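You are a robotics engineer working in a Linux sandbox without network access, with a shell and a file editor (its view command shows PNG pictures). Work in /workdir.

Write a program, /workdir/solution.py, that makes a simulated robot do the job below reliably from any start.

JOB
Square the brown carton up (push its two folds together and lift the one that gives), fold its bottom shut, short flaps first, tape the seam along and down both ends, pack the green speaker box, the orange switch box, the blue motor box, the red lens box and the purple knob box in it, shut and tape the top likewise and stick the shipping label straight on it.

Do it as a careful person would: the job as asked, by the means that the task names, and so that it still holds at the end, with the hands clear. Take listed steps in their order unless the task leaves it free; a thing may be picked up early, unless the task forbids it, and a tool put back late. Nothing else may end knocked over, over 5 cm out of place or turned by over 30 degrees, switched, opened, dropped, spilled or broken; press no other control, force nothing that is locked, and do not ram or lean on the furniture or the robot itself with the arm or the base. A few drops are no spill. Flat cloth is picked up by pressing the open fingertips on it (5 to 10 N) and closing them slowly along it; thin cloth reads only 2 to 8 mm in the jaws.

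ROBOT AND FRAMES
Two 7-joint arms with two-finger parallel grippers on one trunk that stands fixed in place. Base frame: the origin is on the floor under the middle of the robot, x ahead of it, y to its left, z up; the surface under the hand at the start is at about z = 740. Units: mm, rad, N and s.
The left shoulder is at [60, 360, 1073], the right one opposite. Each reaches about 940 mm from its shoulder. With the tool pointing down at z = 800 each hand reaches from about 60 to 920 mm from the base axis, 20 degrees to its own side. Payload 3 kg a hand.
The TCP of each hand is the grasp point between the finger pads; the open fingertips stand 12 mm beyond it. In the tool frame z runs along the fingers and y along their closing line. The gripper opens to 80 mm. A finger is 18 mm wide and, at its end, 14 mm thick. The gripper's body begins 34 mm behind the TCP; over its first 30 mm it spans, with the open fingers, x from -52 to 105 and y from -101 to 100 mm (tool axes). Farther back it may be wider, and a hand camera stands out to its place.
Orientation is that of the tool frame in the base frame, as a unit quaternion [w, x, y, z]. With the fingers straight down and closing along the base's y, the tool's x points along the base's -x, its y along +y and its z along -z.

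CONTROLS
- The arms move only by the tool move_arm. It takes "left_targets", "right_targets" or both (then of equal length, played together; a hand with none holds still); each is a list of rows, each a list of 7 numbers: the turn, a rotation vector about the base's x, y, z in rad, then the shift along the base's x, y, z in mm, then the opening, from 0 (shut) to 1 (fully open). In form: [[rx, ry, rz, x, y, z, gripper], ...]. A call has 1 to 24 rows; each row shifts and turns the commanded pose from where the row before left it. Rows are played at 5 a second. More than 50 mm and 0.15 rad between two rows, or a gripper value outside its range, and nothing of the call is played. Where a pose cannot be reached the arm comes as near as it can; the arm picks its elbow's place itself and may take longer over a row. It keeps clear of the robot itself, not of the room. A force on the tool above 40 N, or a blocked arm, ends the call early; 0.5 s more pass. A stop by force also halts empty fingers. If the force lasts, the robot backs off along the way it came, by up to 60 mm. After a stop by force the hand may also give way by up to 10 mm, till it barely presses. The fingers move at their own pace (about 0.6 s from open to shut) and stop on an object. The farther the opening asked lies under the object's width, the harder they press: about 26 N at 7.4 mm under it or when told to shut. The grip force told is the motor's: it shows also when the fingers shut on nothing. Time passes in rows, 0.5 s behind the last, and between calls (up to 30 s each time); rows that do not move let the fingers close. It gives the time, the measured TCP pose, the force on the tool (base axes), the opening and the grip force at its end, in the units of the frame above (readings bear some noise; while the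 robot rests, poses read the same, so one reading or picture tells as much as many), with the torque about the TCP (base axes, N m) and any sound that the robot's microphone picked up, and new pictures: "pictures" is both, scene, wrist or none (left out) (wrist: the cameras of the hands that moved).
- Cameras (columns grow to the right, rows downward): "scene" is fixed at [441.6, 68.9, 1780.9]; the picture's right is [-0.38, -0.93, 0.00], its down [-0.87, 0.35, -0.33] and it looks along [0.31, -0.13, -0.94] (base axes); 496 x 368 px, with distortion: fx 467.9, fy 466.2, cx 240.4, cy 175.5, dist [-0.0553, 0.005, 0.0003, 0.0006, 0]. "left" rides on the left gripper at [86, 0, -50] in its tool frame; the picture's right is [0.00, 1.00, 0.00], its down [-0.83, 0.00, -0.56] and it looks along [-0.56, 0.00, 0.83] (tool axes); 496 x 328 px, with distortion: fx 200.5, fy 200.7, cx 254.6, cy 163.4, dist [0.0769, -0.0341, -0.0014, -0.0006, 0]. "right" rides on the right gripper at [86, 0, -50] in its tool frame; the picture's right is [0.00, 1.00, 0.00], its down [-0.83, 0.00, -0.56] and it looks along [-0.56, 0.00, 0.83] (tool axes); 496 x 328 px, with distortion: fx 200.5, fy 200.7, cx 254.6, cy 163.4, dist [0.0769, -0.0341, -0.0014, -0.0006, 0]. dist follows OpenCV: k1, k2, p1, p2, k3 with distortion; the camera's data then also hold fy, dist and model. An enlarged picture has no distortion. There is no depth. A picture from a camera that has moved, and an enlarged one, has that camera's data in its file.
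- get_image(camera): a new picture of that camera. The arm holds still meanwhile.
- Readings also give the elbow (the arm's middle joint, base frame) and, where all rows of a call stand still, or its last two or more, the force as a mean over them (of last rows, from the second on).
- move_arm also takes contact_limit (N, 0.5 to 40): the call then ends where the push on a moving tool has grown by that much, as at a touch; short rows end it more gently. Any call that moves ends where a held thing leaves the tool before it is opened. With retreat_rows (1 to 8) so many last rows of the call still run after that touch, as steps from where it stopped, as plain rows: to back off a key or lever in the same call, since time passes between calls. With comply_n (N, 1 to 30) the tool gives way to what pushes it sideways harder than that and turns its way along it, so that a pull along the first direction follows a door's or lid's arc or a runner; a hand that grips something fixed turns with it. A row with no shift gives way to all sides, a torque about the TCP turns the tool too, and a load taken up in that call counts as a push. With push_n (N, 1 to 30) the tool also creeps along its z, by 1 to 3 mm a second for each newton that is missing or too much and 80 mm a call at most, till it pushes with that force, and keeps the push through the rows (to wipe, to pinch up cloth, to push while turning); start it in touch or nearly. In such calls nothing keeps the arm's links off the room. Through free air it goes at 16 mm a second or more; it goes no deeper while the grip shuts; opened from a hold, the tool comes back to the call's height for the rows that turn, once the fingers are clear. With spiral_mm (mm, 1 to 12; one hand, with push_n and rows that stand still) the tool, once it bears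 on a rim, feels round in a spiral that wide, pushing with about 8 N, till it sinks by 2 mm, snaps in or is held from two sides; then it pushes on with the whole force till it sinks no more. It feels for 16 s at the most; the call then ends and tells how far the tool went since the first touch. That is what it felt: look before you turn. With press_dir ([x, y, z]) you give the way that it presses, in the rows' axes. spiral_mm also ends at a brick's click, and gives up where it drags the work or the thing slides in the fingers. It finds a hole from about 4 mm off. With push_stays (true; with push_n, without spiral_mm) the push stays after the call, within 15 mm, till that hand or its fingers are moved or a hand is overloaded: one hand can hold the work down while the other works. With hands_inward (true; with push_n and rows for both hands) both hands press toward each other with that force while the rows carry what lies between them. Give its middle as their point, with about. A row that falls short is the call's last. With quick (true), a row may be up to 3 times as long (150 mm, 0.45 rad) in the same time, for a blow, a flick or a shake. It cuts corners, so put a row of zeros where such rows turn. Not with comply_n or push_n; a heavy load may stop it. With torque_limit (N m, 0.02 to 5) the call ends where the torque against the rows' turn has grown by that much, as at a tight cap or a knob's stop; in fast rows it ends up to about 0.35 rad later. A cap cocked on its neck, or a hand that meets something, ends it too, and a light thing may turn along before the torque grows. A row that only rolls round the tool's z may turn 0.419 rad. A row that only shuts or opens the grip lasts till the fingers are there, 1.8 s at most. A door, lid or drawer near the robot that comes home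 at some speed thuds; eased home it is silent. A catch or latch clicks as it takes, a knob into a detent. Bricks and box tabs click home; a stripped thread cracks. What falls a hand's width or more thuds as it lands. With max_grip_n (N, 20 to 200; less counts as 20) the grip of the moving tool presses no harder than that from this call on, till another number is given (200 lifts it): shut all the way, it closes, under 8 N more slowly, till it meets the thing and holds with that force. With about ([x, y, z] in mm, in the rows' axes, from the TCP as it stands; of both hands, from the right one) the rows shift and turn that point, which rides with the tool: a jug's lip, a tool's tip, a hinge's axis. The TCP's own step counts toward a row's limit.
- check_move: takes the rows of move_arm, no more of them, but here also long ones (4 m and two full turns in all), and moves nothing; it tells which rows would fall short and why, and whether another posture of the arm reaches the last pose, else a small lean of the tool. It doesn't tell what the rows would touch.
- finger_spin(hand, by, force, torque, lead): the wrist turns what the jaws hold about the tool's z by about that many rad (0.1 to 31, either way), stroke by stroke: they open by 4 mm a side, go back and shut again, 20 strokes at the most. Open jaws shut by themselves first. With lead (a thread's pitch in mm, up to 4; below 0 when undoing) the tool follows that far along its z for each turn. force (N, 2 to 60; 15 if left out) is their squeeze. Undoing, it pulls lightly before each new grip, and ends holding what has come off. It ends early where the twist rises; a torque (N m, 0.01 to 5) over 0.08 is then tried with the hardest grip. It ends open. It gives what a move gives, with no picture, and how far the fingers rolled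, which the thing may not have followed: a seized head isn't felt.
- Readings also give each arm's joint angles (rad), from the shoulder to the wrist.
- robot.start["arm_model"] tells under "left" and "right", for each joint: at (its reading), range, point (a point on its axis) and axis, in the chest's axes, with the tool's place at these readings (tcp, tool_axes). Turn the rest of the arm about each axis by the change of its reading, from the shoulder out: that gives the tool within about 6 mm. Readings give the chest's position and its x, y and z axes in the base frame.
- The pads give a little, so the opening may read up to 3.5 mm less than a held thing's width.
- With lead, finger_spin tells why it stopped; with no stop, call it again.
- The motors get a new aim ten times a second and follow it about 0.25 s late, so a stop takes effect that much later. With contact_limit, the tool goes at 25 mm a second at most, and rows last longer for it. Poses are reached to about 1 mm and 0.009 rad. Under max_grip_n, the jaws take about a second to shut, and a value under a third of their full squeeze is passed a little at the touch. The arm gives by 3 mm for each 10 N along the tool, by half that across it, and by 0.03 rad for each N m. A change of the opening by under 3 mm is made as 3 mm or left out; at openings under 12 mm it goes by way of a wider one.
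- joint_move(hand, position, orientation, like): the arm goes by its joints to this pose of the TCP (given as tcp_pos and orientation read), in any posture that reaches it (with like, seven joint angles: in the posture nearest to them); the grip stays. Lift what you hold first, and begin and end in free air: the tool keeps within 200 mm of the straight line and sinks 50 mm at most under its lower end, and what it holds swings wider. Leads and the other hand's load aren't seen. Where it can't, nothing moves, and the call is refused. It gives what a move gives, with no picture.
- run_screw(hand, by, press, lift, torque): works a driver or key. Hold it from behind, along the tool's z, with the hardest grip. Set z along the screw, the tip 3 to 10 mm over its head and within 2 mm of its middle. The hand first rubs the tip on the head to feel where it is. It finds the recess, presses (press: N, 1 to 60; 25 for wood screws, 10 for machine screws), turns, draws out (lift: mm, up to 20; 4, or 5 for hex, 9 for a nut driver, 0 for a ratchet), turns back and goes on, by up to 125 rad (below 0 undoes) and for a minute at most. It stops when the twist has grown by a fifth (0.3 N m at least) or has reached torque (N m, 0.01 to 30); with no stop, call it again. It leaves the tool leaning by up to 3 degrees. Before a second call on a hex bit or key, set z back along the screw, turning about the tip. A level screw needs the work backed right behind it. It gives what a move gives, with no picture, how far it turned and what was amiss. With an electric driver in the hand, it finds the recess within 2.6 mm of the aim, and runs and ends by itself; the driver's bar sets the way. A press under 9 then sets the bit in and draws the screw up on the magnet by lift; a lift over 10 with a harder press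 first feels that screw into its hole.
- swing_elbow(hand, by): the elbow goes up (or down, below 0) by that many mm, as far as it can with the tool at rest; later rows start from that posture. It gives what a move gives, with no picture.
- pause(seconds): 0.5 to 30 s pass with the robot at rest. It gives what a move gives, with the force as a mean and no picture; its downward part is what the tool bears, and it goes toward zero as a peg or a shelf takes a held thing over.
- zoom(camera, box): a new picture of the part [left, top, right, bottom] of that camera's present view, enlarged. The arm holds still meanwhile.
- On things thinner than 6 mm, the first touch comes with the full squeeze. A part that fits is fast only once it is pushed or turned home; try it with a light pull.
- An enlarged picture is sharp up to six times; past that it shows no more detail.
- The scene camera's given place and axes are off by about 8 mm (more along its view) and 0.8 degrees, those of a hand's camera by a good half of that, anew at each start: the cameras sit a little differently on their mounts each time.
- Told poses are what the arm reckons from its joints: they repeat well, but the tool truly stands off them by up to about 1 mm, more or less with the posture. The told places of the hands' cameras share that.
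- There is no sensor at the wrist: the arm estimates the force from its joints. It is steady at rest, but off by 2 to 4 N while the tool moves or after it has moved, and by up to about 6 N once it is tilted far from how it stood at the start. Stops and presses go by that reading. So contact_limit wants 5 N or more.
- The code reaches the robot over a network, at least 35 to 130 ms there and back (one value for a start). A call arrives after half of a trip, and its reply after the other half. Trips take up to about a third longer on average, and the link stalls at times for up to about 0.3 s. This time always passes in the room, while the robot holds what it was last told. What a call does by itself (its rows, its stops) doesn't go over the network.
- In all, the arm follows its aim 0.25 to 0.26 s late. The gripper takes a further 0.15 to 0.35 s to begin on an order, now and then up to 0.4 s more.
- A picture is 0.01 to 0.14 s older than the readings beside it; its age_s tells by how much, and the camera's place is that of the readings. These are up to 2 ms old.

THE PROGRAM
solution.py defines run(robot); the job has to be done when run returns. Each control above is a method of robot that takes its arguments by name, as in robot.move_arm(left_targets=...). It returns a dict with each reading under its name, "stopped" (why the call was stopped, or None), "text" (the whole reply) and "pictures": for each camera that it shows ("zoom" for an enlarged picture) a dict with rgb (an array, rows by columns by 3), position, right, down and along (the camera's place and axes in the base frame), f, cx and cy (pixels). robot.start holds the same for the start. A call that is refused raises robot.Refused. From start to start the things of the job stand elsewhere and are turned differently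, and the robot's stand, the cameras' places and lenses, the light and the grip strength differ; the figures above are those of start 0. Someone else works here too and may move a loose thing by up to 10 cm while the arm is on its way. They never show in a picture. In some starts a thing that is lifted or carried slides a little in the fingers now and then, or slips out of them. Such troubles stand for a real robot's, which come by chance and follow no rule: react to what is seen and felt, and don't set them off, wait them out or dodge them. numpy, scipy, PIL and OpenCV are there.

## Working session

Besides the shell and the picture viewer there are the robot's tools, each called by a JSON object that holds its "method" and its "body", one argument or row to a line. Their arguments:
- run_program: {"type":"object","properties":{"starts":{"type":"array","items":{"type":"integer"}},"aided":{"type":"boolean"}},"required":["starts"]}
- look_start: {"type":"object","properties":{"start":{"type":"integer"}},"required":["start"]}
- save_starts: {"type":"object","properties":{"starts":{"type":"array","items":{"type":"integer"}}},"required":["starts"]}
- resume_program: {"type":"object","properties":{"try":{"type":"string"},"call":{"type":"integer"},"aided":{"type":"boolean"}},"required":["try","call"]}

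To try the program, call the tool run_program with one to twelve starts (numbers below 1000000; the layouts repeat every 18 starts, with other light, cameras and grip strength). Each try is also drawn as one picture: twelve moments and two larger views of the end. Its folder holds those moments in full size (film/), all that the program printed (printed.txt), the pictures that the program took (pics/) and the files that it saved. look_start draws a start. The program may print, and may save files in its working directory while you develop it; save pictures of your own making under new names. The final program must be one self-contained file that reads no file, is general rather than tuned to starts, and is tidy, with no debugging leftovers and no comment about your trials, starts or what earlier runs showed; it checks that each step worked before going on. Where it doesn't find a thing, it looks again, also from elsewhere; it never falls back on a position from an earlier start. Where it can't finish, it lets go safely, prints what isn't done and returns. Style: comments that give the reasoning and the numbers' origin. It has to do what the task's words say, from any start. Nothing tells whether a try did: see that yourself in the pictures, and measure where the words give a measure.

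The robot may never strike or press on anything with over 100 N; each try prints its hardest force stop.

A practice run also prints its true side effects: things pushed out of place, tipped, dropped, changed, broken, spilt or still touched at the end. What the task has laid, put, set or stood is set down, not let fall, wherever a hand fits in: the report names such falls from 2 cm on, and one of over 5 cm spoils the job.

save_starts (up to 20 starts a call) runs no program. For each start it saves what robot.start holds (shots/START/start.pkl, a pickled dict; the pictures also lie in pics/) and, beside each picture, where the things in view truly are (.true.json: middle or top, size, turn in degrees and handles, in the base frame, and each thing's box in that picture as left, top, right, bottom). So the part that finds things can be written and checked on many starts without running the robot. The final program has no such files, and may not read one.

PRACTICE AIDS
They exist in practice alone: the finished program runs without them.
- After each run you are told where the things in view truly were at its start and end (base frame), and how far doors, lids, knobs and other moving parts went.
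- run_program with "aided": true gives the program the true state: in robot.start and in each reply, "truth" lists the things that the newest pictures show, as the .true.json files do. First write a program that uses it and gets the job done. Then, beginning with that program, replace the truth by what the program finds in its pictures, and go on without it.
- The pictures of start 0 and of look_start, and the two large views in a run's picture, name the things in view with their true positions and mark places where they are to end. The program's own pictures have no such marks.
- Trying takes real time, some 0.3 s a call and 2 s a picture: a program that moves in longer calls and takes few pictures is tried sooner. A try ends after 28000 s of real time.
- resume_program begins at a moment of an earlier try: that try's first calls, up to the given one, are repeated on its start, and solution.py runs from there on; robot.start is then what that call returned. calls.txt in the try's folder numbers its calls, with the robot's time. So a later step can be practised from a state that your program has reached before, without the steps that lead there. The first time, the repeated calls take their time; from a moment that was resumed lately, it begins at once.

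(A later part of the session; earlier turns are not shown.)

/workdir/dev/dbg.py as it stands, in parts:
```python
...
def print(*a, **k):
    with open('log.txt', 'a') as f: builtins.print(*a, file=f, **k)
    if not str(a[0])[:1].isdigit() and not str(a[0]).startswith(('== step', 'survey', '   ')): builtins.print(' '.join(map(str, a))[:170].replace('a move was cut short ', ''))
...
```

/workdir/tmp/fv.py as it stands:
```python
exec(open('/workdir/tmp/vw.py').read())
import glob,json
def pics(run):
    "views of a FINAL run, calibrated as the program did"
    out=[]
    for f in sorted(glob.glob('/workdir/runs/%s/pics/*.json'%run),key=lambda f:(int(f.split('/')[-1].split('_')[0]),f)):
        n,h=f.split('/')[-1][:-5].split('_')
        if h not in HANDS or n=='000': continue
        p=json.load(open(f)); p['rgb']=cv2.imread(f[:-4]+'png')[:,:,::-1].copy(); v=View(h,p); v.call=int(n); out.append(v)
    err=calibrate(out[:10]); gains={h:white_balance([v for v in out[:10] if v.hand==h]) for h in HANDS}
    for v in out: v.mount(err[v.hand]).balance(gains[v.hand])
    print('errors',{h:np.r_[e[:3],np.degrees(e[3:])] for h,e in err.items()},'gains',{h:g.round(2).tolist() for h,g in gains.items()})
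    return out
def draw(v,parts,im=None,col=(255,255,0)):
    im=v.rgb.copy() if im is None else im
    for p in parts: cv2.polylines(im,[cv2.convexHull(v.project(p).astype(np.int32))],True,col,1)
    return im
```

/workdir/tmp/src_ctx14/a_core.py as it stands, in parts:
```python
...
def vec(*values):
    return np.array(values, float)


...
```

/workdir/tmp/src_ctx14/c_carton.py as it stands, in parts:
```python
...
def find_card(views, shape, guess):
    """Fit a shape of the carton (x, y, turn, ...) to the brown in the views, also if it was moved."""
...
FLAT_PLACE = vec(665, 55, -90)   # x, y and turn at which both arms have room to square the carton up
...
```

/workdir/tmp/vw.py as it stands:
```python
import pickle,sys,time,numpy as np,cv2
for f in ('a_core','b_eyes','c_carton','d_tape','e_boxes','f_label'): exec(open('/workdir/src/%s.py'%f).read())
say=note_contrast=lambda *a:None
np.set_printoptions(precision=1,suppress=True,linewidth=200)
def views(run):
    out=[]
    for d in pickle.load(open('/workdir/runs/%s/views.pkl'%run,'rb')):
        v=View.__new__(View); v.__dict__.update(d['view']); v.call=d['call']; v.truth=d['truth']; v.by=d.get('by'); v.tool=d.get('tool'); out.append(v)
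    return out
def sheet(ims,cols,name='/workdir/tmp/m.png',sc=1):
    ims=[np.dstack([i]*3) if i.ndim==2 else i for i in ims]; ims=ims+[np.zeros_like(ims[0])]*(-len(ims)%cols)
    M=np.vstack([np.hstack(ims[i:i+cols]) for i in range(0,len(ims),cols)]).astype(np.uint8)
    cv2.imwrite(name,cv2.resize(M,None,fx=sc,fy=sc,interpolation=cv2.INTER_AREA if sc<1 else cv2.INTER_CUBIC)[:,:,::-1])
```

View /workdir/tmp/m.png

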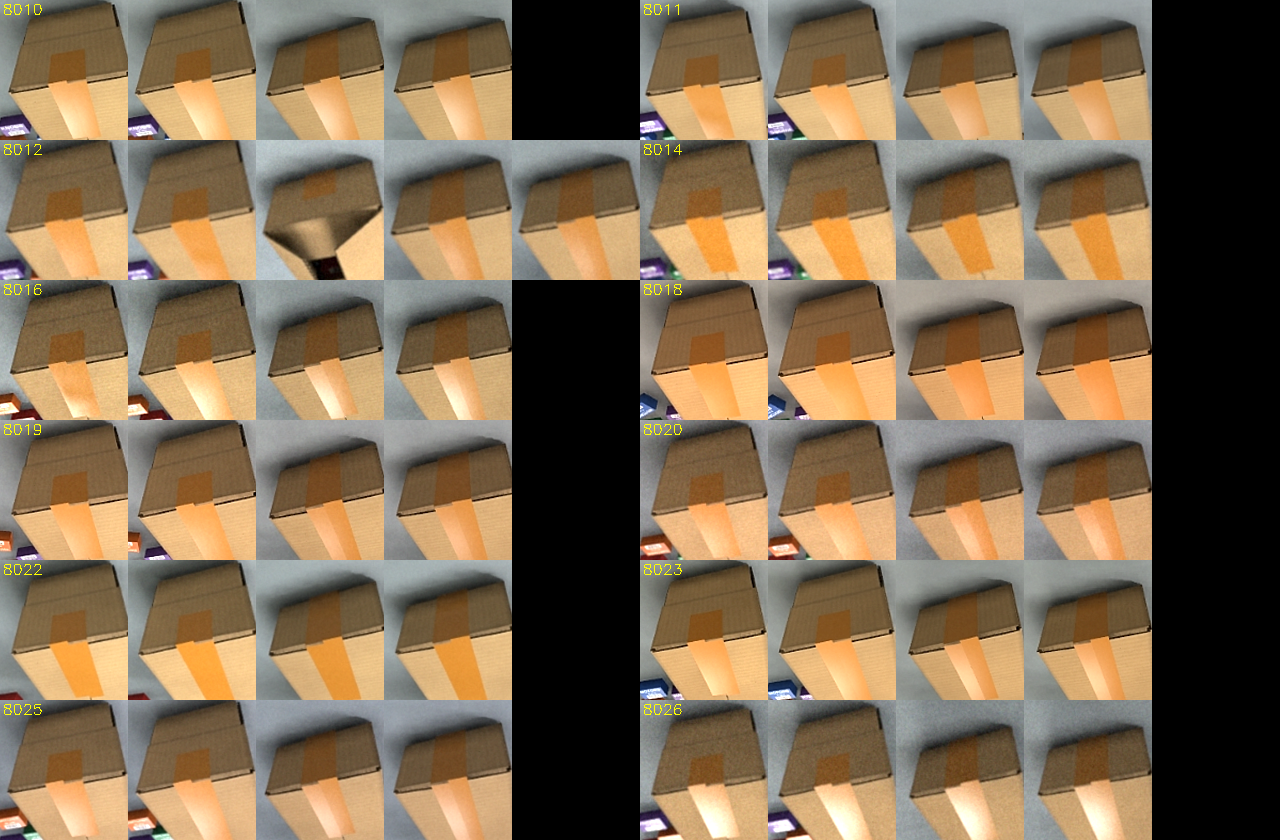

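```bash
cd /workdir && python3 - <<'EOF'
exec(open('/workdir/tmp/ver2.py').read().split('rows=[]')[0])
for run in ('090_start8023','090_start8026'):
    L=[l.split() for l in open('runs/%s/calls.txt'%run)]
    print(run,' '.join('%s:%s'%(l[0],l[1].split('.')[0]+{'move_arm':'m','joint_move':'J','get_image':'I','pause':'p'}[l[3]]) for l in L if l[3]!='move_arm' and int(l[0])<620))
EOF
cat src/c_carton.py | sed -n 95,359p
```

```text
090_start8023 1:1J 2:3J 4:4I 5:4I 7:6I 8:6I 10:7I 11:8I 13:9I 14:10I 16:11I 17:12I 19:18J 21:22J 22:50J 23:50I 24:54J 26:57I 37:76J 38:77I 39:81J 41:83I 52:101J 53:101I 54:105J 56:106I 67:124J 68:124I 69:128J 77:146J 78:146I 79:150J 81:154I 90:167J 92:171J 94:174J 95:174I 96:178J 98:182I 109:202J 110:202I 111:206J 119:222J 120:222I 121:227J 123:228I 132:242J 135:249J 137:252J 138:252I 139:257J 141:258I 152:278J 154:280J 156:283I 157:283I 159:287J 161:292J 170:308J 172:312J 174:314J 176:316J 178:319I 179:319I 181:323J 183:326J 190:340J 193:345J 195:348I 196:348I 198:351J 200:355J 211:398p 215:411J 217:413J 219:416I 220:416I 222:420J 230:437J 232:440J 234:442I 235:442I 238:463p 241:470J 243:473J 245:476I 246:476I 250:496p 253:504J 255:508J 257:511I 258:511I 260:516J 263:523I 265:527J 267:533J 269:535I 274:542I 277:551I 302:574I 329:642J 331:645I 333:650J 335:655J 337:658I 338:658I 346:675J 349:679J 351:681I 352:681I 360:699J 363:703J 365:705I 366:706I 374:719J 377:725J 379:727I 380:728I 382:732J 386:739I 388:743J 390:749J 392:751I 397:758I 400:767I 425:790I 453:859J 455:862I 457:867J 459:873J 461:875I 462:875I 470:890J 473:895J 475:898I 476:898I 485:922J 488:927J 490:930I 491:930I 493:934J 502:953J 504:955J 506:958I 507:958I 509:968p 513:983p 517:993J 520:998J 522:1000I 523:1000I 525:1005J 527:1009J 528:1009I 529:1014J 531:1015I 536:1023I 542:1034I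 551:1047I 554:1053J 555:1053I 556:1057J 558:1058I 566:1073J 568:1078J 570:1081J 572:1083J 574:1086I 575:1086I 577:1090J 579:1093J 580:1097J 582:1098I 584:1104J 585:1104I 586:1108J 588:1110I 593:1118I 599:1128I 608:1142I 611:1147J 612:1147I 613:1151J 615:1152I
090_start8026 1:1J 2:3J 4:4I 5:4I 7:6I 8:6I 10:8I 11:8I 13:10I 14:10I 16:12I 17:12I 19:18J 21:22J 22:44J 23:44I 24:48J 26:50I 37:69J 38:69I 39:73J 41:76I 52:95J 53:95I 54:99J 56:101I 67:120J 68:120I 69:124J 71:128I 82:147J 83:147I 84:152J 92:170J 93:170I 94:174J 102:193J 103:193I 104:197J 112:214J 113:214I 114:218J 116:221I 127:241J 129:244J 131:246I 132:246I 134:250J 136:255J 143:269J 146:274J 148:276I 149:276I 151:280J 153:284J 160:298J 163:302J 165:305I 166:305I 168:309J 170:312J 177:327J 180:331J 182:334I 183:334I 185:337J 187:341J 198:385p 202:397J 204:400J 206:402I 207:402I 209:406J 217:424J 219:426J 221:429I 222:429I 225:449p 228:457J 230:460J 232:462I 233:462I 237:483p 240:491J 242:495J 244:498I 245:498I 247:503J 250:510I 252:514J 254:520J 256:522I 261:529I 264:537I 287:559I 313:626J 315:630I 317:635J 319:640J 321:643I 322:643I 330:659J 333:663J 335:666I 336:666I 344:684J 347:688J 349:691I 350:691I 358:706J 361:711J 363:714I 364:714I 366:719J 371:727I 373:731J 375:737J 377:739I 382:746I 385:754I 408:777I 434:844J 436:847I 438:852J 440:857J 442:860I 443:860I 451:874J 454:879J 456:882I 457:882I 466:907J 469:912J 471:915I 472:915I 474:920J 483:939J 485:941J 487:944I 488:944I 490:954p 494:968p 498:979J 501:984J 503:987I 504:987I 506:991J 508:996J 509:996I 510:1000J 512:1002I 517:1010I 523:1020I 532:1034I 535:1039J 536:1039I 537:1044J 539:1045I 544:1052I 550:1063I 559:1077I 562:1082J 563:1082I 564:1086J 566:1088I 571:1096I 577:1106I 580:1112J 581:1112I 582:1116J 584:1117I 589:1125I 595:1134I 598:1139J 599:1139I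 600:1144J 602:1146I 607:1153I 613:1162I 616:1169J 618:1175J
    Each hand bears on it 40 mm from a fold with 10 to 20 N; the pads grip card better than the table does."""
    def pose(hand, part, up):
        x, y, yaw = flat + (FLAT_PLACE - flat) * part
        point = vec(x, y, TABLE + 2 * BOARD + up) + heading(yaw) * (75 - 145 * SIDE[hand])
        return placed(point, upright(heading(yaw - 90), -14), vec(5, 0, 12), 0)

    arms.move(**both(pose, (0, 140), (0, 15)))
    arms.move(**both(pose, (0, -3)), step=6); say(arms, 'pressed')
    arms.move(**both(pose, *[(part, -3) for part in np.linspace(0, 1, 18)]), step=15); say(arms, 'slid')
    arms.move(**both(pose, (1, 15), (1, 140)))


def square_up(arms, flat):
    """Push the two folds together, lift the right one and bend the walls on past square.
    The right fold swings about the far edge of the wall on the table, with the short wall as its radius.
    The fingers touch the folds only: pressed anywhere else, the walls stay shut. Angles are the short wall's."""
    right = heading(flat[2])
    ahead = np.cross(EZ, right)
    down = upright(-ahead)

    def at(u, up):
        return level(flat, TABLE + up) + right * u

    def stopper(inward, up=1.8, swing=0, lean=2):
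        # The corner of the shut left fingertips, on the left fold.
        axes = turn(ahead, -lean) @ turn(EZ, -swing) @ down
        return placed(at(inward - HALF_LONG, up) + ahead * 9, axes, vec(-9, -14, 12), 0)

    def lifter(angle, shift=0, less=0, squeeze=0):
        # The edge of the shut right fingertips, on the arc of the fold that rises.
        fold = (2 * HALF_WIDE - less) * vec(cosd(angle), sind(angle))
        fold -= unit(fold + (2 * HALF_LONG, 0)) * squeeze
        return placed(at(HALF_LONG + shift + fold[0], 4.5 + fold[1]), turn(ahead, 10) @ down, vec(0, 14, 12), 0)

    def press(*stops):
        # Each hand is aimed squeeze mm into the card: 2 N for each.
        arms.move(left=[stopper(squeeze, swing=swing, lean=2 * (swing == 0)) for _, squeeze, swing in stops],
                  right=[lifter(angle, squeeze=squeeze) for angle, squeeze, _ in stops])

    arms.move(left=[stopper(-20, 100), stopper(-8, 7), stopper(-2)],
              right=[(lifter(2, 30)[0] + EZ * 90, lifter(2)[1], 0), lifter(4, 8), lifter(2, 2)])
    press((2, 7, 0), (2, 7, 0))
    press(*[(angle, 9, 0) for angle in (3, 4, 6, 8, 11, 14, 17, 20, 24)]); say(arms, 'sq24', peeked(arms))
    press((24, 3.5, 0), (24, 3.5, 0))
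    # The left hand's body would meet the rising wall: it turns its narrow side to it, later leans away.
    press(*[(24, 3.5, swing) for swing in np.linspace(7.5, 90, 12)])
    press(*[(angle, 3, 90) for angle in range(28, 49, 4)]); say(arms, 'sq48', peeked(arms))

    def raised(hand, angle, more=0):
        # The hands near each other as the carton opens, so it slides 140 mm to the right, where the right arm has room.
        shift = np.interp(angle, (48, 52, 72), (0, 50, 140))
        if hand == "right":
            return lifter(angle, shift, np.interp(angle, (48, 70), (3, 1)) + more)
        lean = max(0, angle - 49)
        up = max(2.3 + 20 * sind(lean), 106 * sind(lean) - 61 * cosd(lean) + 5)   # the camera clears the table
        inward = shift + 220 - np.sqrt(220 ** 2 - up ** 2) + np.interp(angle, (48, 90), (2.5, -1.5))
        return stopper(inward, up, 90, lean)

    arms.move(**both(raised, *[(angle,) for angle in (49, 50, 51, *range(52, 85, 4))]), step=15); say(arms, 'sq84', peeked(arms))
    arms.move(**both(raised, (88, 2), (92, 2), (95, 2), (95, 4), (95, 4)), step=15); say(arms, 'sq95', peeked(arms))
    # The left hand eases off first: let go at once, the walls would spring back and shoot the carton away.
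    point = arms.aim["left"][0]
    arms.one("left", *[(point - right * away + EZ * up, None)
                       for away, up in ((4, -2), (8, -3), (8, -3), (15, 5), (60, 70), (120, 220))])
    # The creases spring back by about 48 degrees, so the walls go on to 135 and stay there while the creases set.
    arms.one("right", *[raised("right", angle, 3) for angle in np.linspace(98, 135, 12)]); say(arms, 'sq135', peeked(arms))
    arms.rest(20)
    arms.one("right", *[raised("right", angle, 1 if angle > 100 else -1) for angle in np.linspace(132, 75, 18)])
    arms.shift("right", right * 30 + EZ * 150)


def pinch_card(arms):
    """Shut the left jaws on one layer of card."""
    arms.set_grip("left", 0); say(arms, 'pinched', arms.width('left'))
    if not 1.5 < arms.width("left") < 2 * BOARD:
        raise Trouble("the fingers missed the flap")


def stand_up(arms, lying, foot, spot):
    """Pinch the upper flap of the lying carton 13 mm from its tip, swing it upright and set it on the spot.
    The carton's lowest edge stays 20 mm over the table on the way."""
    middle, yaw = level(lying), lying[2]
    pinch = vec(-(OPEN_END - 13), HALF_WIDE * sind(lying[3]), HALF_WIDE + BOARD / 2)

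    def pose(angle, lift, grip, back=0):
        frame = turn(EZ, yaw + (SEAM - 90 - yaw) * angle / 90) @ turn(EY, angle)
        height = foot * sind(angle) + (HALF_WIDE + BOARD) * cosd(angle) + lift
        centre = middle + (spot - middle) * angle / 90 + EZ * (TABLE + height)
        return centre + frame @ (pinch - EX * back), tool(frame[:, 0], frame[:, 1]), grip

    point, axes, _ = pose(0, 0, 0.5, 50)
    arms.one("left", (point + EZ * 130, turn(axes[:, 0], 45) @ axes, 0.5), (point, axes), pose(0, 0, 0.5))
    pinch_card(arms)
    arms.one("left", pose(0, 10, 0), *[pose(angle, 20, 0) for angle in range(6, 91, 6)])
    arms.one("left", pose(90, 0, 0), step=5); say(arms, 'stood', arms.width('left'))
    arms.set_grip("left", 0.3)
    arms.one("left", pose(90, 90, 0.3))


def carry_by_flap(arms, carton, spot):
    """Take the open carton by its upright far flap and set it on the spot."""
    def pose(part, lift, grip):
        moved = Carton(carton.centre + (spot - carton.centre) * part, carton.seam + (SEAM - carton.seam) * part, carton.foot)
        return moved.at(0, HALF_WIDE + BOARD / 2, OPEN_END - 13 + lift), upright(moved.along), grip

    arms.one("left", pose(0, 100, 0.6), pose(0, 0, 0.6))
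    pinch_card(arms)
    arms.one("left", pose(0, 10, 0), pose(1, 10, 0), pose(1, 0, 0), step=10, swing=0.06)
    arms.set_grip("left", 0.3)
    arms.one("left", pose(1, 90, 0.3))


def turn_carton(arms, carton, first, last, spot):
    """Take the shut carton between the open fingertips of both hands, turn it and bring it to the spot.
    first and last are the bearings of the line between the hands.
    The fingertips press 20 mm under the top, where the shut flaps stiffen the walls."""
    half = HALF_LONG if abs(wrap(first - carton.seam, 180)) < 45 else HALF_WIDE

    def pose(hand, part, gap, height):
        out = heading(first + (last - first) * part) * SIDE[hand]
        point = carton.at(0, 0, SHUT_END + height) + (spot - carton.centre) * part + out * (half + BOARD + gap)
        return placed(point, upright(out, -6), vec(-9, 0, 8), 0.9)

    arms.move(**both(pose, (0, 30, 60), (0, 30, -20)))
    arms.move(**both(pose, (0, -2, -20)), step=8)
    arms.move(**both(pose, *[(part, -2, -20) for part in np.linspace(0, 1, int(abs(last - first) / 6) + 3)]), step=15)
    arms.move(**both(pose, (1, 10, -20)), step=6)
    arms.move(**both(pose, (1, 30, 60)))
    return Carton(spot, carton.seam + last - first, carton.foot, carton.flaps)


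def tip_over(arms, carton):
    """Lay the carton, which stands on its top flaps with the seam across, on its far side.
    Both hands clamp its end walls with some 12 N, which friction needs to hold it at one point a side,
    and roll it, lifted by 20 mm so that the flaps' tips do not scrape. A touch on the table ends the roll."""
    def pose(hand, angle, gap):
        out, ahead = carton.along * SIDE[hand], turn(carton.along, angle) @ carton.far
        height = OPEN_END * cosd(angle) + (HALF_WIDE + BOARD) * sind(angle) + 20 * min(1, 5 * sind(2 * angle))
        middle = carton.centre + carton.far * angle / 3 + EZ * (TABLE + height)
        point = middle + out * (HALF_LONG + BOARD + gap) - ahead * (HALF_WIDE - 18)
        return placed(point, tool(ahead * cosd(6) - out * sind(6), out), vec(-9, 0, 8), 0.75)

    def above(hand, pitch, far, up):
        axes = tool(turn(carton.along, pitch) @ carton.far, carton.along * SIDE[hand])
        return carton.at(175 * SIDE[hand], far, up), axes, 0.75

    def aside(hand, away, up):
        return arms.aim[hand][0] + carton.along * away * SIDE[hand] + EZ * up, None

    arms.move(**both(above, (90, -50, 135), (45, -70, 95), (0, -80, 35)))
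    arms.move(**both(pose, (0, 30)))
    arms.move(**both(pose, (0, -6)), step=8)
    arms.move(**both(pose, *[(angle, -6) for angle in (3, *range(6, 85, 6), 87, 90)]), contact_limit=15, may_stop=True); say(arms, 'tipped', arms.position('left'))
    arms.move(**both(aside, (16, 0)), step=6)
    arms.move(**both(aside, (20, 100)))


def spread_flaps(arms, carton):
    """Bend the top flaps out, opposite ones together so that the light carton stays.
    A crease keeps about 0.6 of its fold, so they come to rest 55 to 65 degrees out, clear of the packing hand."""
    def pose(hand, pair, angle, up=0, inside=False):
        hinge, out = carton.long_flap(hand) if pair else carton.short_flap(hand)
        pitch = np.interp(angle, (-90, 0), (10, -10) if hand == "left" else (-15, -20)) * pair
        # The fingers go in clear of the flap's tip, which may lean inward; at the long flaps the hands have little room.
        lean = np.clip(carton.flaps[2 * pair + HANDS.index(hand)] - 3, 0, 10 if pair else 25)
        gap = inside * ((6 if pair else 10) + FLAP * sind(lean))
        return placed(on_flap(hinge, out, angle, 56, -6) + EZ * up - out * gap, upright(out, pitch), vec(5, 0, 8), 0)

    for pair, most in ((0, -108), (1, -95)):
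        arms.move(**both(pose, (pair, 0, 60, True), (pair, 0, 0, True),
                         *[(pair, angle) for angle in np.linspace(0, most, 12)]))
        arms.rest(4)
        arms.move(**both(pose, *[(pair, angle) for angle in np.linspace(most, -35, 8)], (pair, -35, 70)))


def pull_aside(arms, carton, way):
    """Hook the right fingertips behind the open carton's right end, 14 mm under its rim, and pull."""
    hinge, out = carton.short_flap("right")

    def pose(gap, up):
        return placed(hinge - out * gap + EZ * up, upright(out, 15), vec(9, 0, 8), 0)

    arms.one("right", pose(12, 110), pose(12, 20))
    arms.one("right", pose(12, -14), pose(0, -14), step=8, contact_limit=15)
    arms.shift("right", way, step=8); say(arms, 'pulled')
    arms.shift("right", -out * 8, step=8)
    arms.shift("right", EZ * 150)


def rising(angle):
    """The way (angle, up, away) of a fingertip that raises a flap from its angle to upright."""
    first = min(angle - 6, -12)
    return [(first, 90, 16), (first, 0, 16), *[(angle,) for angle in np.arange(first, -3, 10)]]


def fold_short_flaps(arms, carton, deepest):
    """Fold both short flaps in past shut and let the creases set. The inner finger of each open hand does it,
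    as the two hands' bodies are too wide to meet over the carton."""
    def pose(hand, angle, up=0, away=0):
        hinge, out = carton.short_flap(hand)
        if angle < 0:
            point = on_flap(hinge, out, angle, FLAP, 0) + out * 2 - EZ * 17
        else:
            point = on_flap(hinge, out, angle, max(44, 58 - angle / 2), 2) - EZ * 14 * min(0, cosd(angle))
        return placed(point + EZ * up + out * away, upright(carton.far * SIDE[hand], 10), vec(0, 54, 12), 1.0)

    arms.move(**both(pose, *rising(min(carton.flaps[:2])), *[(angle,) for angle in np.linspace(0, deepest, 12)]))
    arms.rest(12); say(arms, 'shorts', peeked(arms))
    arms.move(**both(pose, (110,), (90,), (70,), (50,), (50, 70)))


def fold_long_flaps(arms, carton, empty):
    """Fold the long flaps over the short ones. The left hand's flap leads, so that their tips do not meet.
    The empty carton would slide from a push on one side: its flaps go in together. The full one stays, but its
    boxes kept the short flaps from going deep: they stand so high that the right hand has to hold them down first."""
    def hold_shorts(up):
        return placed(carton.at(0, -42, SHORT_HINGE + up), upright(-carton.far, -4), vec(0, 0, 12), 1.0)

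    def pose(hand, angle, up=0, away=0):
        hinge, out = carton.long_flap(hand)
        if angle < 0:
            point = on_flap(hinge, out, angle, FLAP, 0) + out * 6 - EZ * 15
        else:
            point = on_flap(hinge, out, angle, max(52, 60 - angle / 3), 6)
        pitch = np.interp(angle, (-70, 0, 64), (8, -5, -35) if hand == "left" else (0, -5, -35))
        aside = 65 if hand == "left" and not empty else 35
        return placed(point + EZ * up + out * away + carton.along * aside, upright(out, pitch), vec(-5, 0, 8), 0)

    far, near = rising(carton.flaps[2]), rising(carton.flaps[3])
    if empty:
        arms.move(**both(pose, *rising(min(carton.flaps[2:]))))
        lead = np.interp(range(0, 73, 9), (0, 36, 72), (0, 36, 80))
    else:
        arms.move(left=[pose("left", *far[0])], right=[hold_shorts(95)])
        arms.one("right", hold_shorts(45), hold_shorts(-2), step=12); say(arms, 'hold', peeked(arms))
        arms.one("left", *[pose("left", *stop) for stop in far[1:]], *[pose("left", angle) for angle in range(0, 65, 8)])
        arms.one("right", hold_shorts(95), *[pose("right", *stop) for stop in near]); say(arms, 'near', peeked(arms))
        lead = np.interp(range(0, 73, 9), (54, 72), (64, 80))
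    arms.move(left=[pose("left", angle) for angle in lead], right=[pose("right", angle) for angle in range(0, 73, 9)])
    arms.move(left=[pose("left", 84)], right=[pose("right", 86)], step=3)
    arms.rest(10); say(arms, 'longs', peeked(arms))
    arms.move(**both(pose, (70,), (50,), (30,), (30, 60, 20)))


def on_seam(carton, up):
    """The left fingertips on both long flaps at the seam's left end, with the hand out of the gun's way."""
    axes = tool(-carton.along * cosd(40) - EZ * sind(40), EZ)
    return placed(carton.at(85, 0, SHUT_END + up), axes, vec(-9, 0, 10), 0.75)


def hold_seam(arms, carton):
    """Untaped, the long flaps spring up to about 48 degrees; the half open jaws press both of them down.
    They press with 9 N or more, so that the carton does not slide from the gun's push on its end."""
    arms.home("left")
    arms.one("left", on_seam(carton, 160), on_seam(carton, 60))
    free = arms.force("left")[2]
    for up in (-3, -5, -7):
        arms.one("left", on_seam(carton, up), step=8); say(arms, 'held', up, free, peeked(arms))
        if arms.force("left")[2] - free > 9:
            break


def release_seam(arms, carton):
    arms.one("left", on_seam(carton, 20), step=6)
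    arms.one("left", on_seam(carton, 150))
```

```bash
cd /workdir && sed -n 85,106p src/c_carton.py; grep -n "FLAT_PLACE =" src/*.py; sed -n 156,182p runs/090_start8023/calls.txt | tr '\n' ';'; python3 - <<'EOF'
exec(open('/workdir/tmp/fv.py').read())
V=pics('090_start8023'); S=[v for v in V if v.call in(156,157,178,179,195,196)]
for k in (0,2,4):
    print(find_card(S[k:k+2],flat_shape,vec(739,-133,-100) if k==0 else FLAT_PLACE))
sheet([v.rgb for v in S],2,sc=1)
EOF
```

```text
    return lambda numbers: Carton(numbers, numbers[2], foot, np.clip(numbers[3:], -110, 95)).parts()


# ---------------------------------------------------------------- the carton: handling it

FLAT_PLACE = vec(665, 55, -90)   # x, y and turn at which both arms have room to square the carton up


def slide_flat(arms, flat):
    """Press on the flat carton's walls with both hands and slide it to its place.
    Each hand bears on it 40 mm from a fold with 10 to 20 N; the pads grip card better than the table does."""
    def pose(hand, part, up):
        x, y, yaw = flat + (FLAT_PLACE - flat) * part
        point = vec(x, y, TABLE + 2 * BOARD + up) + heading(yaw) * (75 - 145 * SIDE[hand])
        return placed(point, upright(heading(yaw - 90), -14), vec(5, 0, 12), 0)

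    arms.move(**both(pose, (0, 140), (0, 15)))
    arms.move(**both(pose, (0, -3)), step=6); say(arms, 'pressed')
    arms.move(**both(pose, *[(part, -3) for part in np.linspace(0, 1, 18)]), step=15); say(arms, 'slid')
    arms.move(**both(pose, (1, 15), (1, 140)))


src/c_carton.py:90:FLAT_PLACE = vec(665, 55, -90)   # x, y and turn at which both arms have room to square the carton up
156 283.4 s get_image;157 283.5 s get_image;158 286.8 s move_arm;159 287.6 s joint_move;160 291.2 s move_arm;161 292.0 s joint_move;162 295.3 s move_arm;163 296.5 s move_arm;164 300.0 s move_arm;165 301.6 s move_arm;166 303.2 s move_arm;167 304.6 s move_arm;168 306.0 s move_arm;169 307.6 s move_arm;170 308.6 s joint_move;171 311.2 s move_arm;172 312.1 s joint_move;173 313.6 s move_arm;174 314.4 s joint_move;175 316.0 s move_arm;176 316.8 s joint_move;177 319.2 s move_arm;178 319.3 s get_image;179 319.4 s get_image;180 322.4 s move_arm;181 323.2 s joint_move;182 325.8 s move_arm;errors {'left': array([-3.6,  0.8, -4.9, -0.3,  0.5,  0.1]), 'right': array([-0. ,  4.1, -7. ,  0.4, -0.4, -0.4])} gains {'left': [1.07, 1.06, 1.07], 'right': [1.18, 1.14, 1.18]}
(array([ 739., -133., -100.]), 0.0)
(array([665.,  55., -90.]), 0.0)
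(array([665.,  55., -90.]), 0.0)Traceback (most recent call last):
  File "<stdin>", line 5, in <module>
  File "<string>", line 11, in sheet
IndexError: list index out of range
```

View /workdir/tmp/m.png

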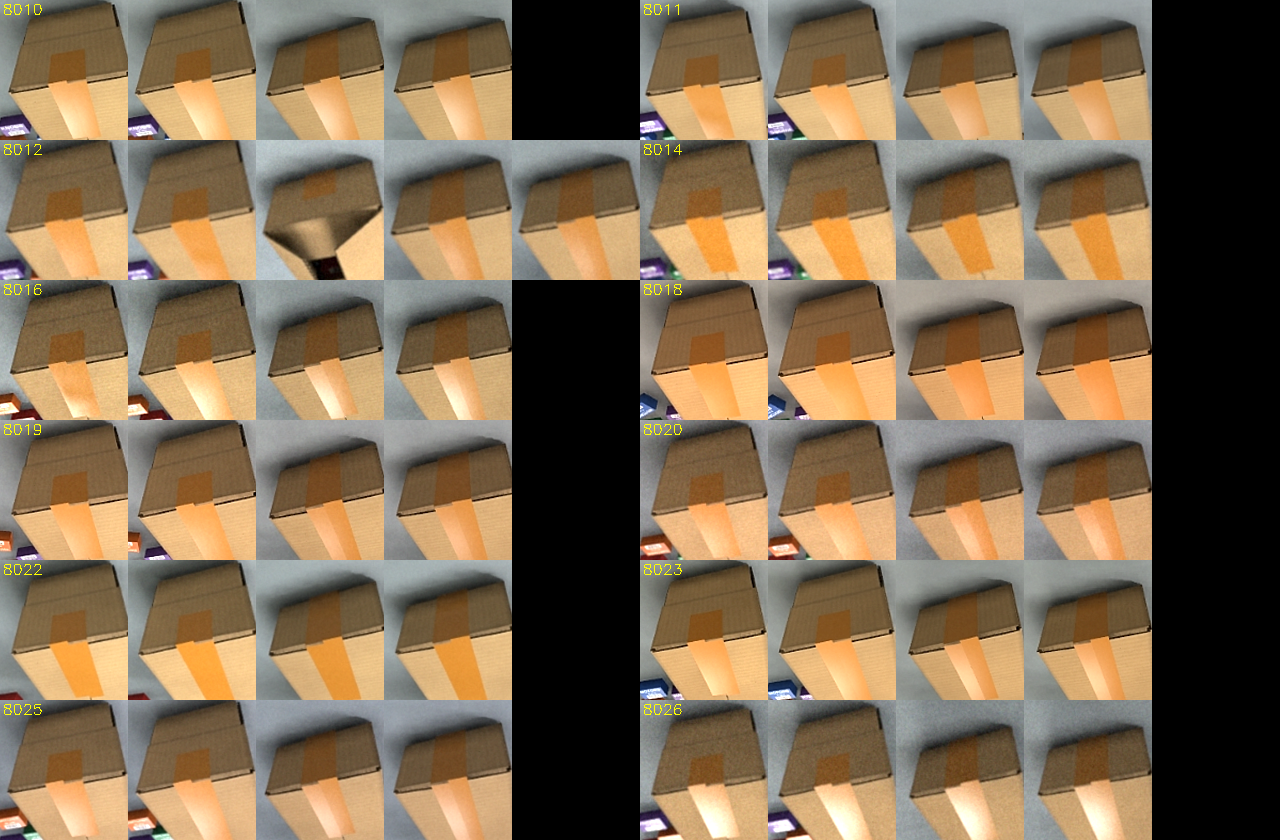

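```bash
cd /workdir && ls runs/090_start8023/pics/*.png | sed 's/.*\///' | sort -n | tr '\n' ' '; python3 - <<'EOF'
exec(open('/workdir/tmp/fv.py').read())
V=pics('090_start8023'); L=[l.split() for l in open('runs/090_start8023/calls.txt')]
I=[int(l[0]) for l in L if l[3]=='get_image']; print(len(I),len(V))
S=[v for v,c in zip(V,I) if c in(156,157,178,179,195,196)]
for k in (0,2,4):
    print(find_card(S[k:k+2],flat_shape,vec(739,-133,-100) if k==0 else FLAT_PLACE))
sheet([v.rgb for v in S],2,sc=1)
EOF
```

```text
000_left.png 000_right.png 000_scene.png 004_left.png 005_right.png 008_left.png 009_right.png 011_left.png 012_right.png 014_left.png 015_right.png 018_left.png 019_right.png 027_left.png 031_left.png 046_left.png 050_left.png 065_left.png 069_left.png 083_left.png 096_left.png 100_left.png 116_left.png 120_left.png 133_left.png 145_left.png 148_left.png 165_left.png 168_left.png 185_left.png 186_right.png 209_left.png 210_right.png 228_left.png 229_right.png 254_left.png 255_right.png 271_left.png 272_right.png 283_left.png 284_right.png 296_left.png 297_right.png 303_right.png 309_right.png 314_right.png 318_right.png 343_right.png 374_right.png 381_left.png 382_right.png 395_left.png 396_right.png 410_left.png 411_right.png 425_left.png 426_right.png 432_right.png 438_right.png 443_right.png 447_right.png 472_right.png 504_right.png 510_left.png 511_right.png 525_left.png 526_right.png 540_left.png 541_right.png 557_left.png 558_right.png 574_left.png 575_right.png 580_left.png 583_left.png 588_right.png 594_left.png 604_left.png 608_left.png 611_left.png 627_left.png 628_right.png 635_left.png 639_left.png 642_left.png 647_right.png 653_left.png 662_left.png 666_left.png 669_left.png 674_right.png 681_left.png 685_left.png 688_left.png 704_left.png 705_right.png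 712_left.png 715_left.png 719_left.png 724_right.png 730_left.png 734_left.png 737_left.png 742_right.png 748_left.png 755_left.png 756_right.png 769_left.png 770_right.png 787_left.png 788_right.png 793_right.png 799_right.png 804_right.png 807_right.png 831_right.png 861_right.png 868_left.png 869_right.png 882_left.png 883_right.png 896_left.png 897_right.png 910_left.png 911_right.png 919_right.png 925_right.png 930_right.png 933_right.png 956_right.png 986_right.png 992_left.png 993_right.png 997_right.png 1007_left.png 1038_left.png 1039_right.png errors {'left': array([-3.6,  0.8, -4.9, -0.3,  0.5,  0.1]), 'right': array([-0. ,  4.1, -7. ,  0.4, -0.4, -0.4])} gains {'left': [1.07, 1.06, 1.07], 'right': [1.18, 1.14, 1.18]}
134 134
(array([ 739.8, -133.6, -100.6]), 0.8542024013722127)
(array([695.5, -22.7, -92.7]), 0.867816091954023)
(array([666.4,  50.4, -90. ]), 0.8276481149012568)
```

View /workdir/tmp/m.png

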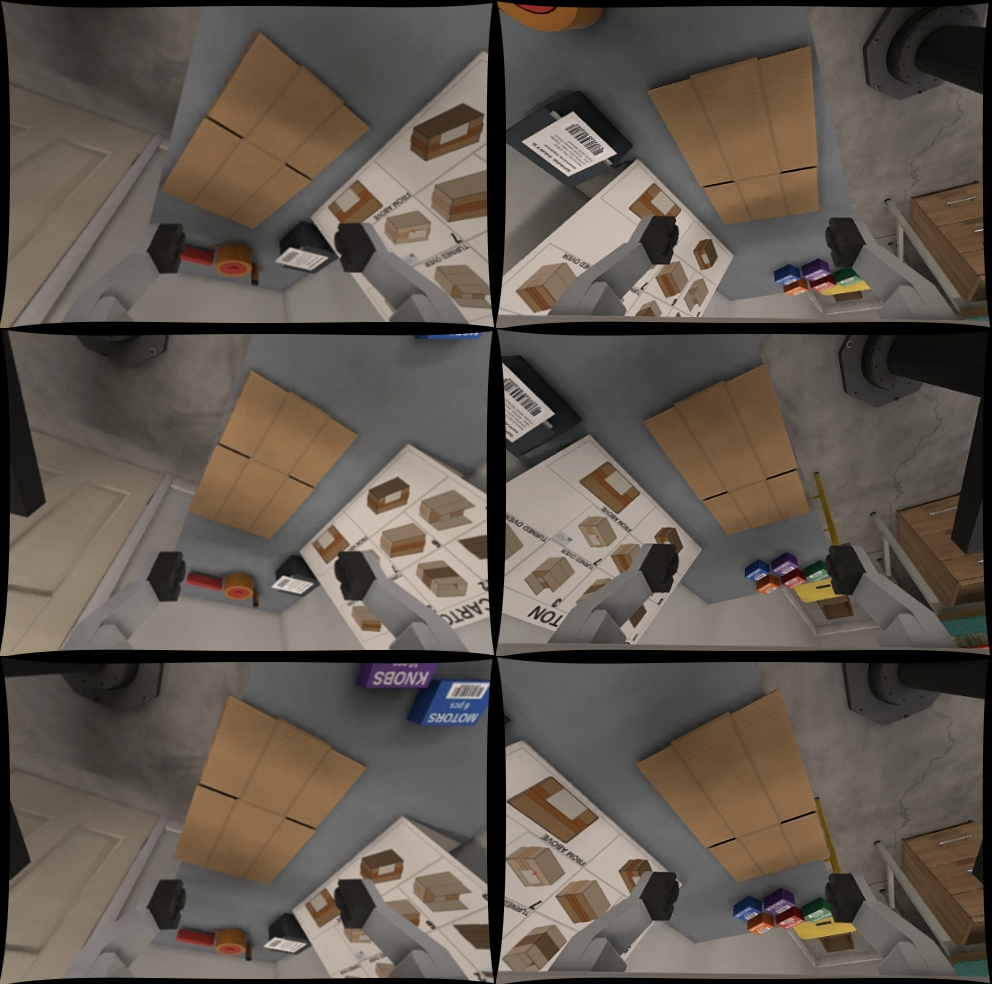

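```bash
cd /workdir && grep -h -E "pressed|slid " runs/087_*/log.txt runs/085_*/log.txt | cut -c1-200 | head -70
```

```text
179 pressed L [-4.1  2.5 10.8] R [-6.8  0.1 15.7] 
180 slid L [ 1.2 -6.6  7.1] R [ 0.1 -9.  16.1] 
196 pressed L [-3.1  2.7 13.4] R [-6.8 -3.  17.6] 
197 slid L [ 0.3 -8.2  7.6] R [  0.9 -12.5  17.7] 
895 label pressed L [-1.5 -0.2  8.4] R [ 0.7  0.2 -2.1]   0.0
897 label pressed L [-1.4 -0.1 10.3] R [-0.4 -1.1 -1.3]   0.0
902 label pressed L [-0.7  0.7  7.5] R [-0.4 -1.7 -1.7]   31.7
904 label pressed L [-2.5  0.8  7.4] R [-0.3 -2.2 -2.6]   31.7
906 label pressed L [-1.2  0.2  5.7] R [ 0.7 -2.  -2.2]   32.0
908 label pressed L [-1.9 -1.7  5.4] R [ 1.  -2.1 -2.7]   32.0
910 label pressed L [-1.7  1.7  6.8] R [ 0.8 -1.7 -2.6]   31.7
135 pressed L [-3.   1.9 13.2] R [-5.9 -4.  17.6] 
136 slid L [ 5.  -5.5  8.8] R [ 7.9 -8.2 14.7] 
913 label pressed L [-0.6  1.1  8. ] R [ 0.6 -0.8  1.8]   0.0
915 label pressed L [-0.6  1.2 10.3] R [ 0.9  1.6 -0.1]   0.0
920 label pressed L [-1.7  1.9  8.4] R [0.6 0.4 2.6]   31.9
922 label pressed L [-2.9  1.2  7.6] R [0.2 0.2 2.4]   31.7
924 label pressed L [-1.2  1.4  7.7] R [0.6 0.3 2.2]   31.9
926 label pressed L [-2.6  1.5  7.2] R [-0.5  0.2  3. ]   31.7
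928 label pressed L [-1.2  2.   6.6] R [ 0.5 -0.1  2.5]   31.9
100 pressed L [-1.5  3.   9.7] R [-5.6 -0.9 14.7] 
101 slid L [ 3.2 -5.   7.8] R [ 4.8 -8.9 15.6] 
676 slid L [ 0.3 -0.3  0.7] R [-0.1  1.2 -0.8] 
844 label pressed L [-1.6 -0.7  8. ] R [-2.2  1.2  2.2]   0.0
846 label pressed L [-2.  -0.3  8.8] R [-1.2  1.6  2.4]   0.0
851 label pressed L [-3.5  0.8  8.7] R [-1.4  1.5  1.6]   31.7
853 label pressed L [-4.4 -0.4  8.5] R [-1.4  1.8  1.4]   31.7
855 label pressed L [-1.9  0.7  7.4] R [-0.3  1.8  1.5]   31.7
857 label pressed L [-4.2  1.2  8.1] R [-0.2  1.2  0.9]   31.7
859 label pressed L [-2.3  0.3  6.6] R [0.  1.6 1.1]   31.7
93 pressed L [-3.6  3.3 11. ] R [-5.5 -1.1 19.6] 
94 slid L [ 2.4 -4.3  9.3] R [  5.  -10.   15.9] 
372 slid L [ 0.3 -0.5 -1. ] R [-1.5 -0.8  0.6] 
828 label pressed L [-1.1 -1.8  4.7] R [-1.1  0.7  2. ]   0.0
830 label pressed L [-1.1 -1.2  5.8] R [-0.7  0.2  2.2]   0.0
835 label pressed L [-1.1  0.7  5.7] R [-0.2 -1.4  1.6]   32.0
837 label pressed L [-1.5  0.2  5.8] R [-0.2 -1.4  1.9]   32.3
839 label pressed L [-2.   0.8  4.7] R [-0.2 -1.5  1.9]   32.3
841 label pressed L [-0.3 -0.6  4. ] R [-0.4 -1.3  1.4]   32.3
843 label pressed L [-0.6  0.1  5. ] R [-0.1 -1.6  1.3]   32.3
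108 pressed L [-6.3  3.7 10.9] R [-3.8 -2.1 16.9] 
109 slid L [-0.9 -5.8  8.1] R [ 5.  -9.8 14.8] 
125 pressed L [-5.   2.4 11.1] R [-5.7 -4.  17.1] 
126 slid L [-0.4 -5.2  8.6] R [ 5.6 -9.8 15.1] 
852 label pressed L [-4.3  0.4  6.3] R [ 0.2 -1.5 -2.1]   0.0
854 label pressed L [-5.5  1.1  7. ] R [ 1.7 -2.9 -3.5]   0.0
859 label pressed L [-4.2  1.8  6.4] R [ 0.4 -2.5 -3.5]   31.8
861 label pressed L [-5.6 -0.3  5.6] R [ 0.2 -1.7 -2.9]   31.8
863 label pressed L [-4.9  1.3  6.2] R [ 0.1 -0.9 -2.8]   31.8
865 label pressed L [-4.6  1.8  5.8] R [-0.1 -0.9 -2.9]   31.8
867 label pressed L [-4.7  0.5  6.1] R [ 0.6 -0.8 -2.9]   31.8
78 pressed L [-3.2  2.  10.7] R [-6.4 -3.5 15.5] 
79 slid L [ 2.  -5.6  9.4] R [  1.9 -12.3  13.1] 
789 label pressed L [ 0.6 -1.3  5.9] R [-1.2  3.  -3.1]   0.0
791 label pressed L [ 1.1 -1.   8.5] R [-0.9  1.7 -2.8]   0.0
796 label pressed L [0.  1.  3.5] R [ 0.7 -0.5 -3.8]   31.9
798 label pressed L [-0.3 -1.8  4.7] R [-0.1 -0.7 -3.6]   31.9
800 label pressed L [-0.5 -1.4  4.3] R [ 0.4 -0.8 -3.5]   31.9
802 label pressed L [-0.8  0.5  4.9] R [ 1.2 -0.4 -2.3]   32.1
804 label pressed L [-0.8  1.3  4.9] R [ 1.   0.9 -2.9]   31.9
125 pressed L [-2.5  3.  14.4] R [-7.7 -1.1 17.7] 
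126 slid L [ 3.  -7.1  8.8] R [  2.2 -10.8  17.9] 
443 slid L [-0.1  1.4 -0.7] R [-2.3  0.1 -1.4] 
991 label pressed L [-0.1  0.5  9.6] R [-0.8 -1.5  1.5]   0.0
993 label pressed L [ 0.6  0.8 10. ] R [-0.5 -1.4  0.5]   0.0
998 label pressed L [-1.8  1.6  7.9] R [0.1 0.3 0.8]   32.1
1000 label pressed L [-0.8  2.1  9.5] R [-0.6 -0.8  0.4]   31.8
1002 label pressed L [-1.   1.   8.3] R [-1.  -1.1  0.7]   31.8
1004 label pressed L [-1.4  2.6  7.2] R [-0.2  0.5  0.5]   31.8
1006 label pressed L [0.  1.5 7.8] R [-0.5  0.1 -0.1]   31.8
```

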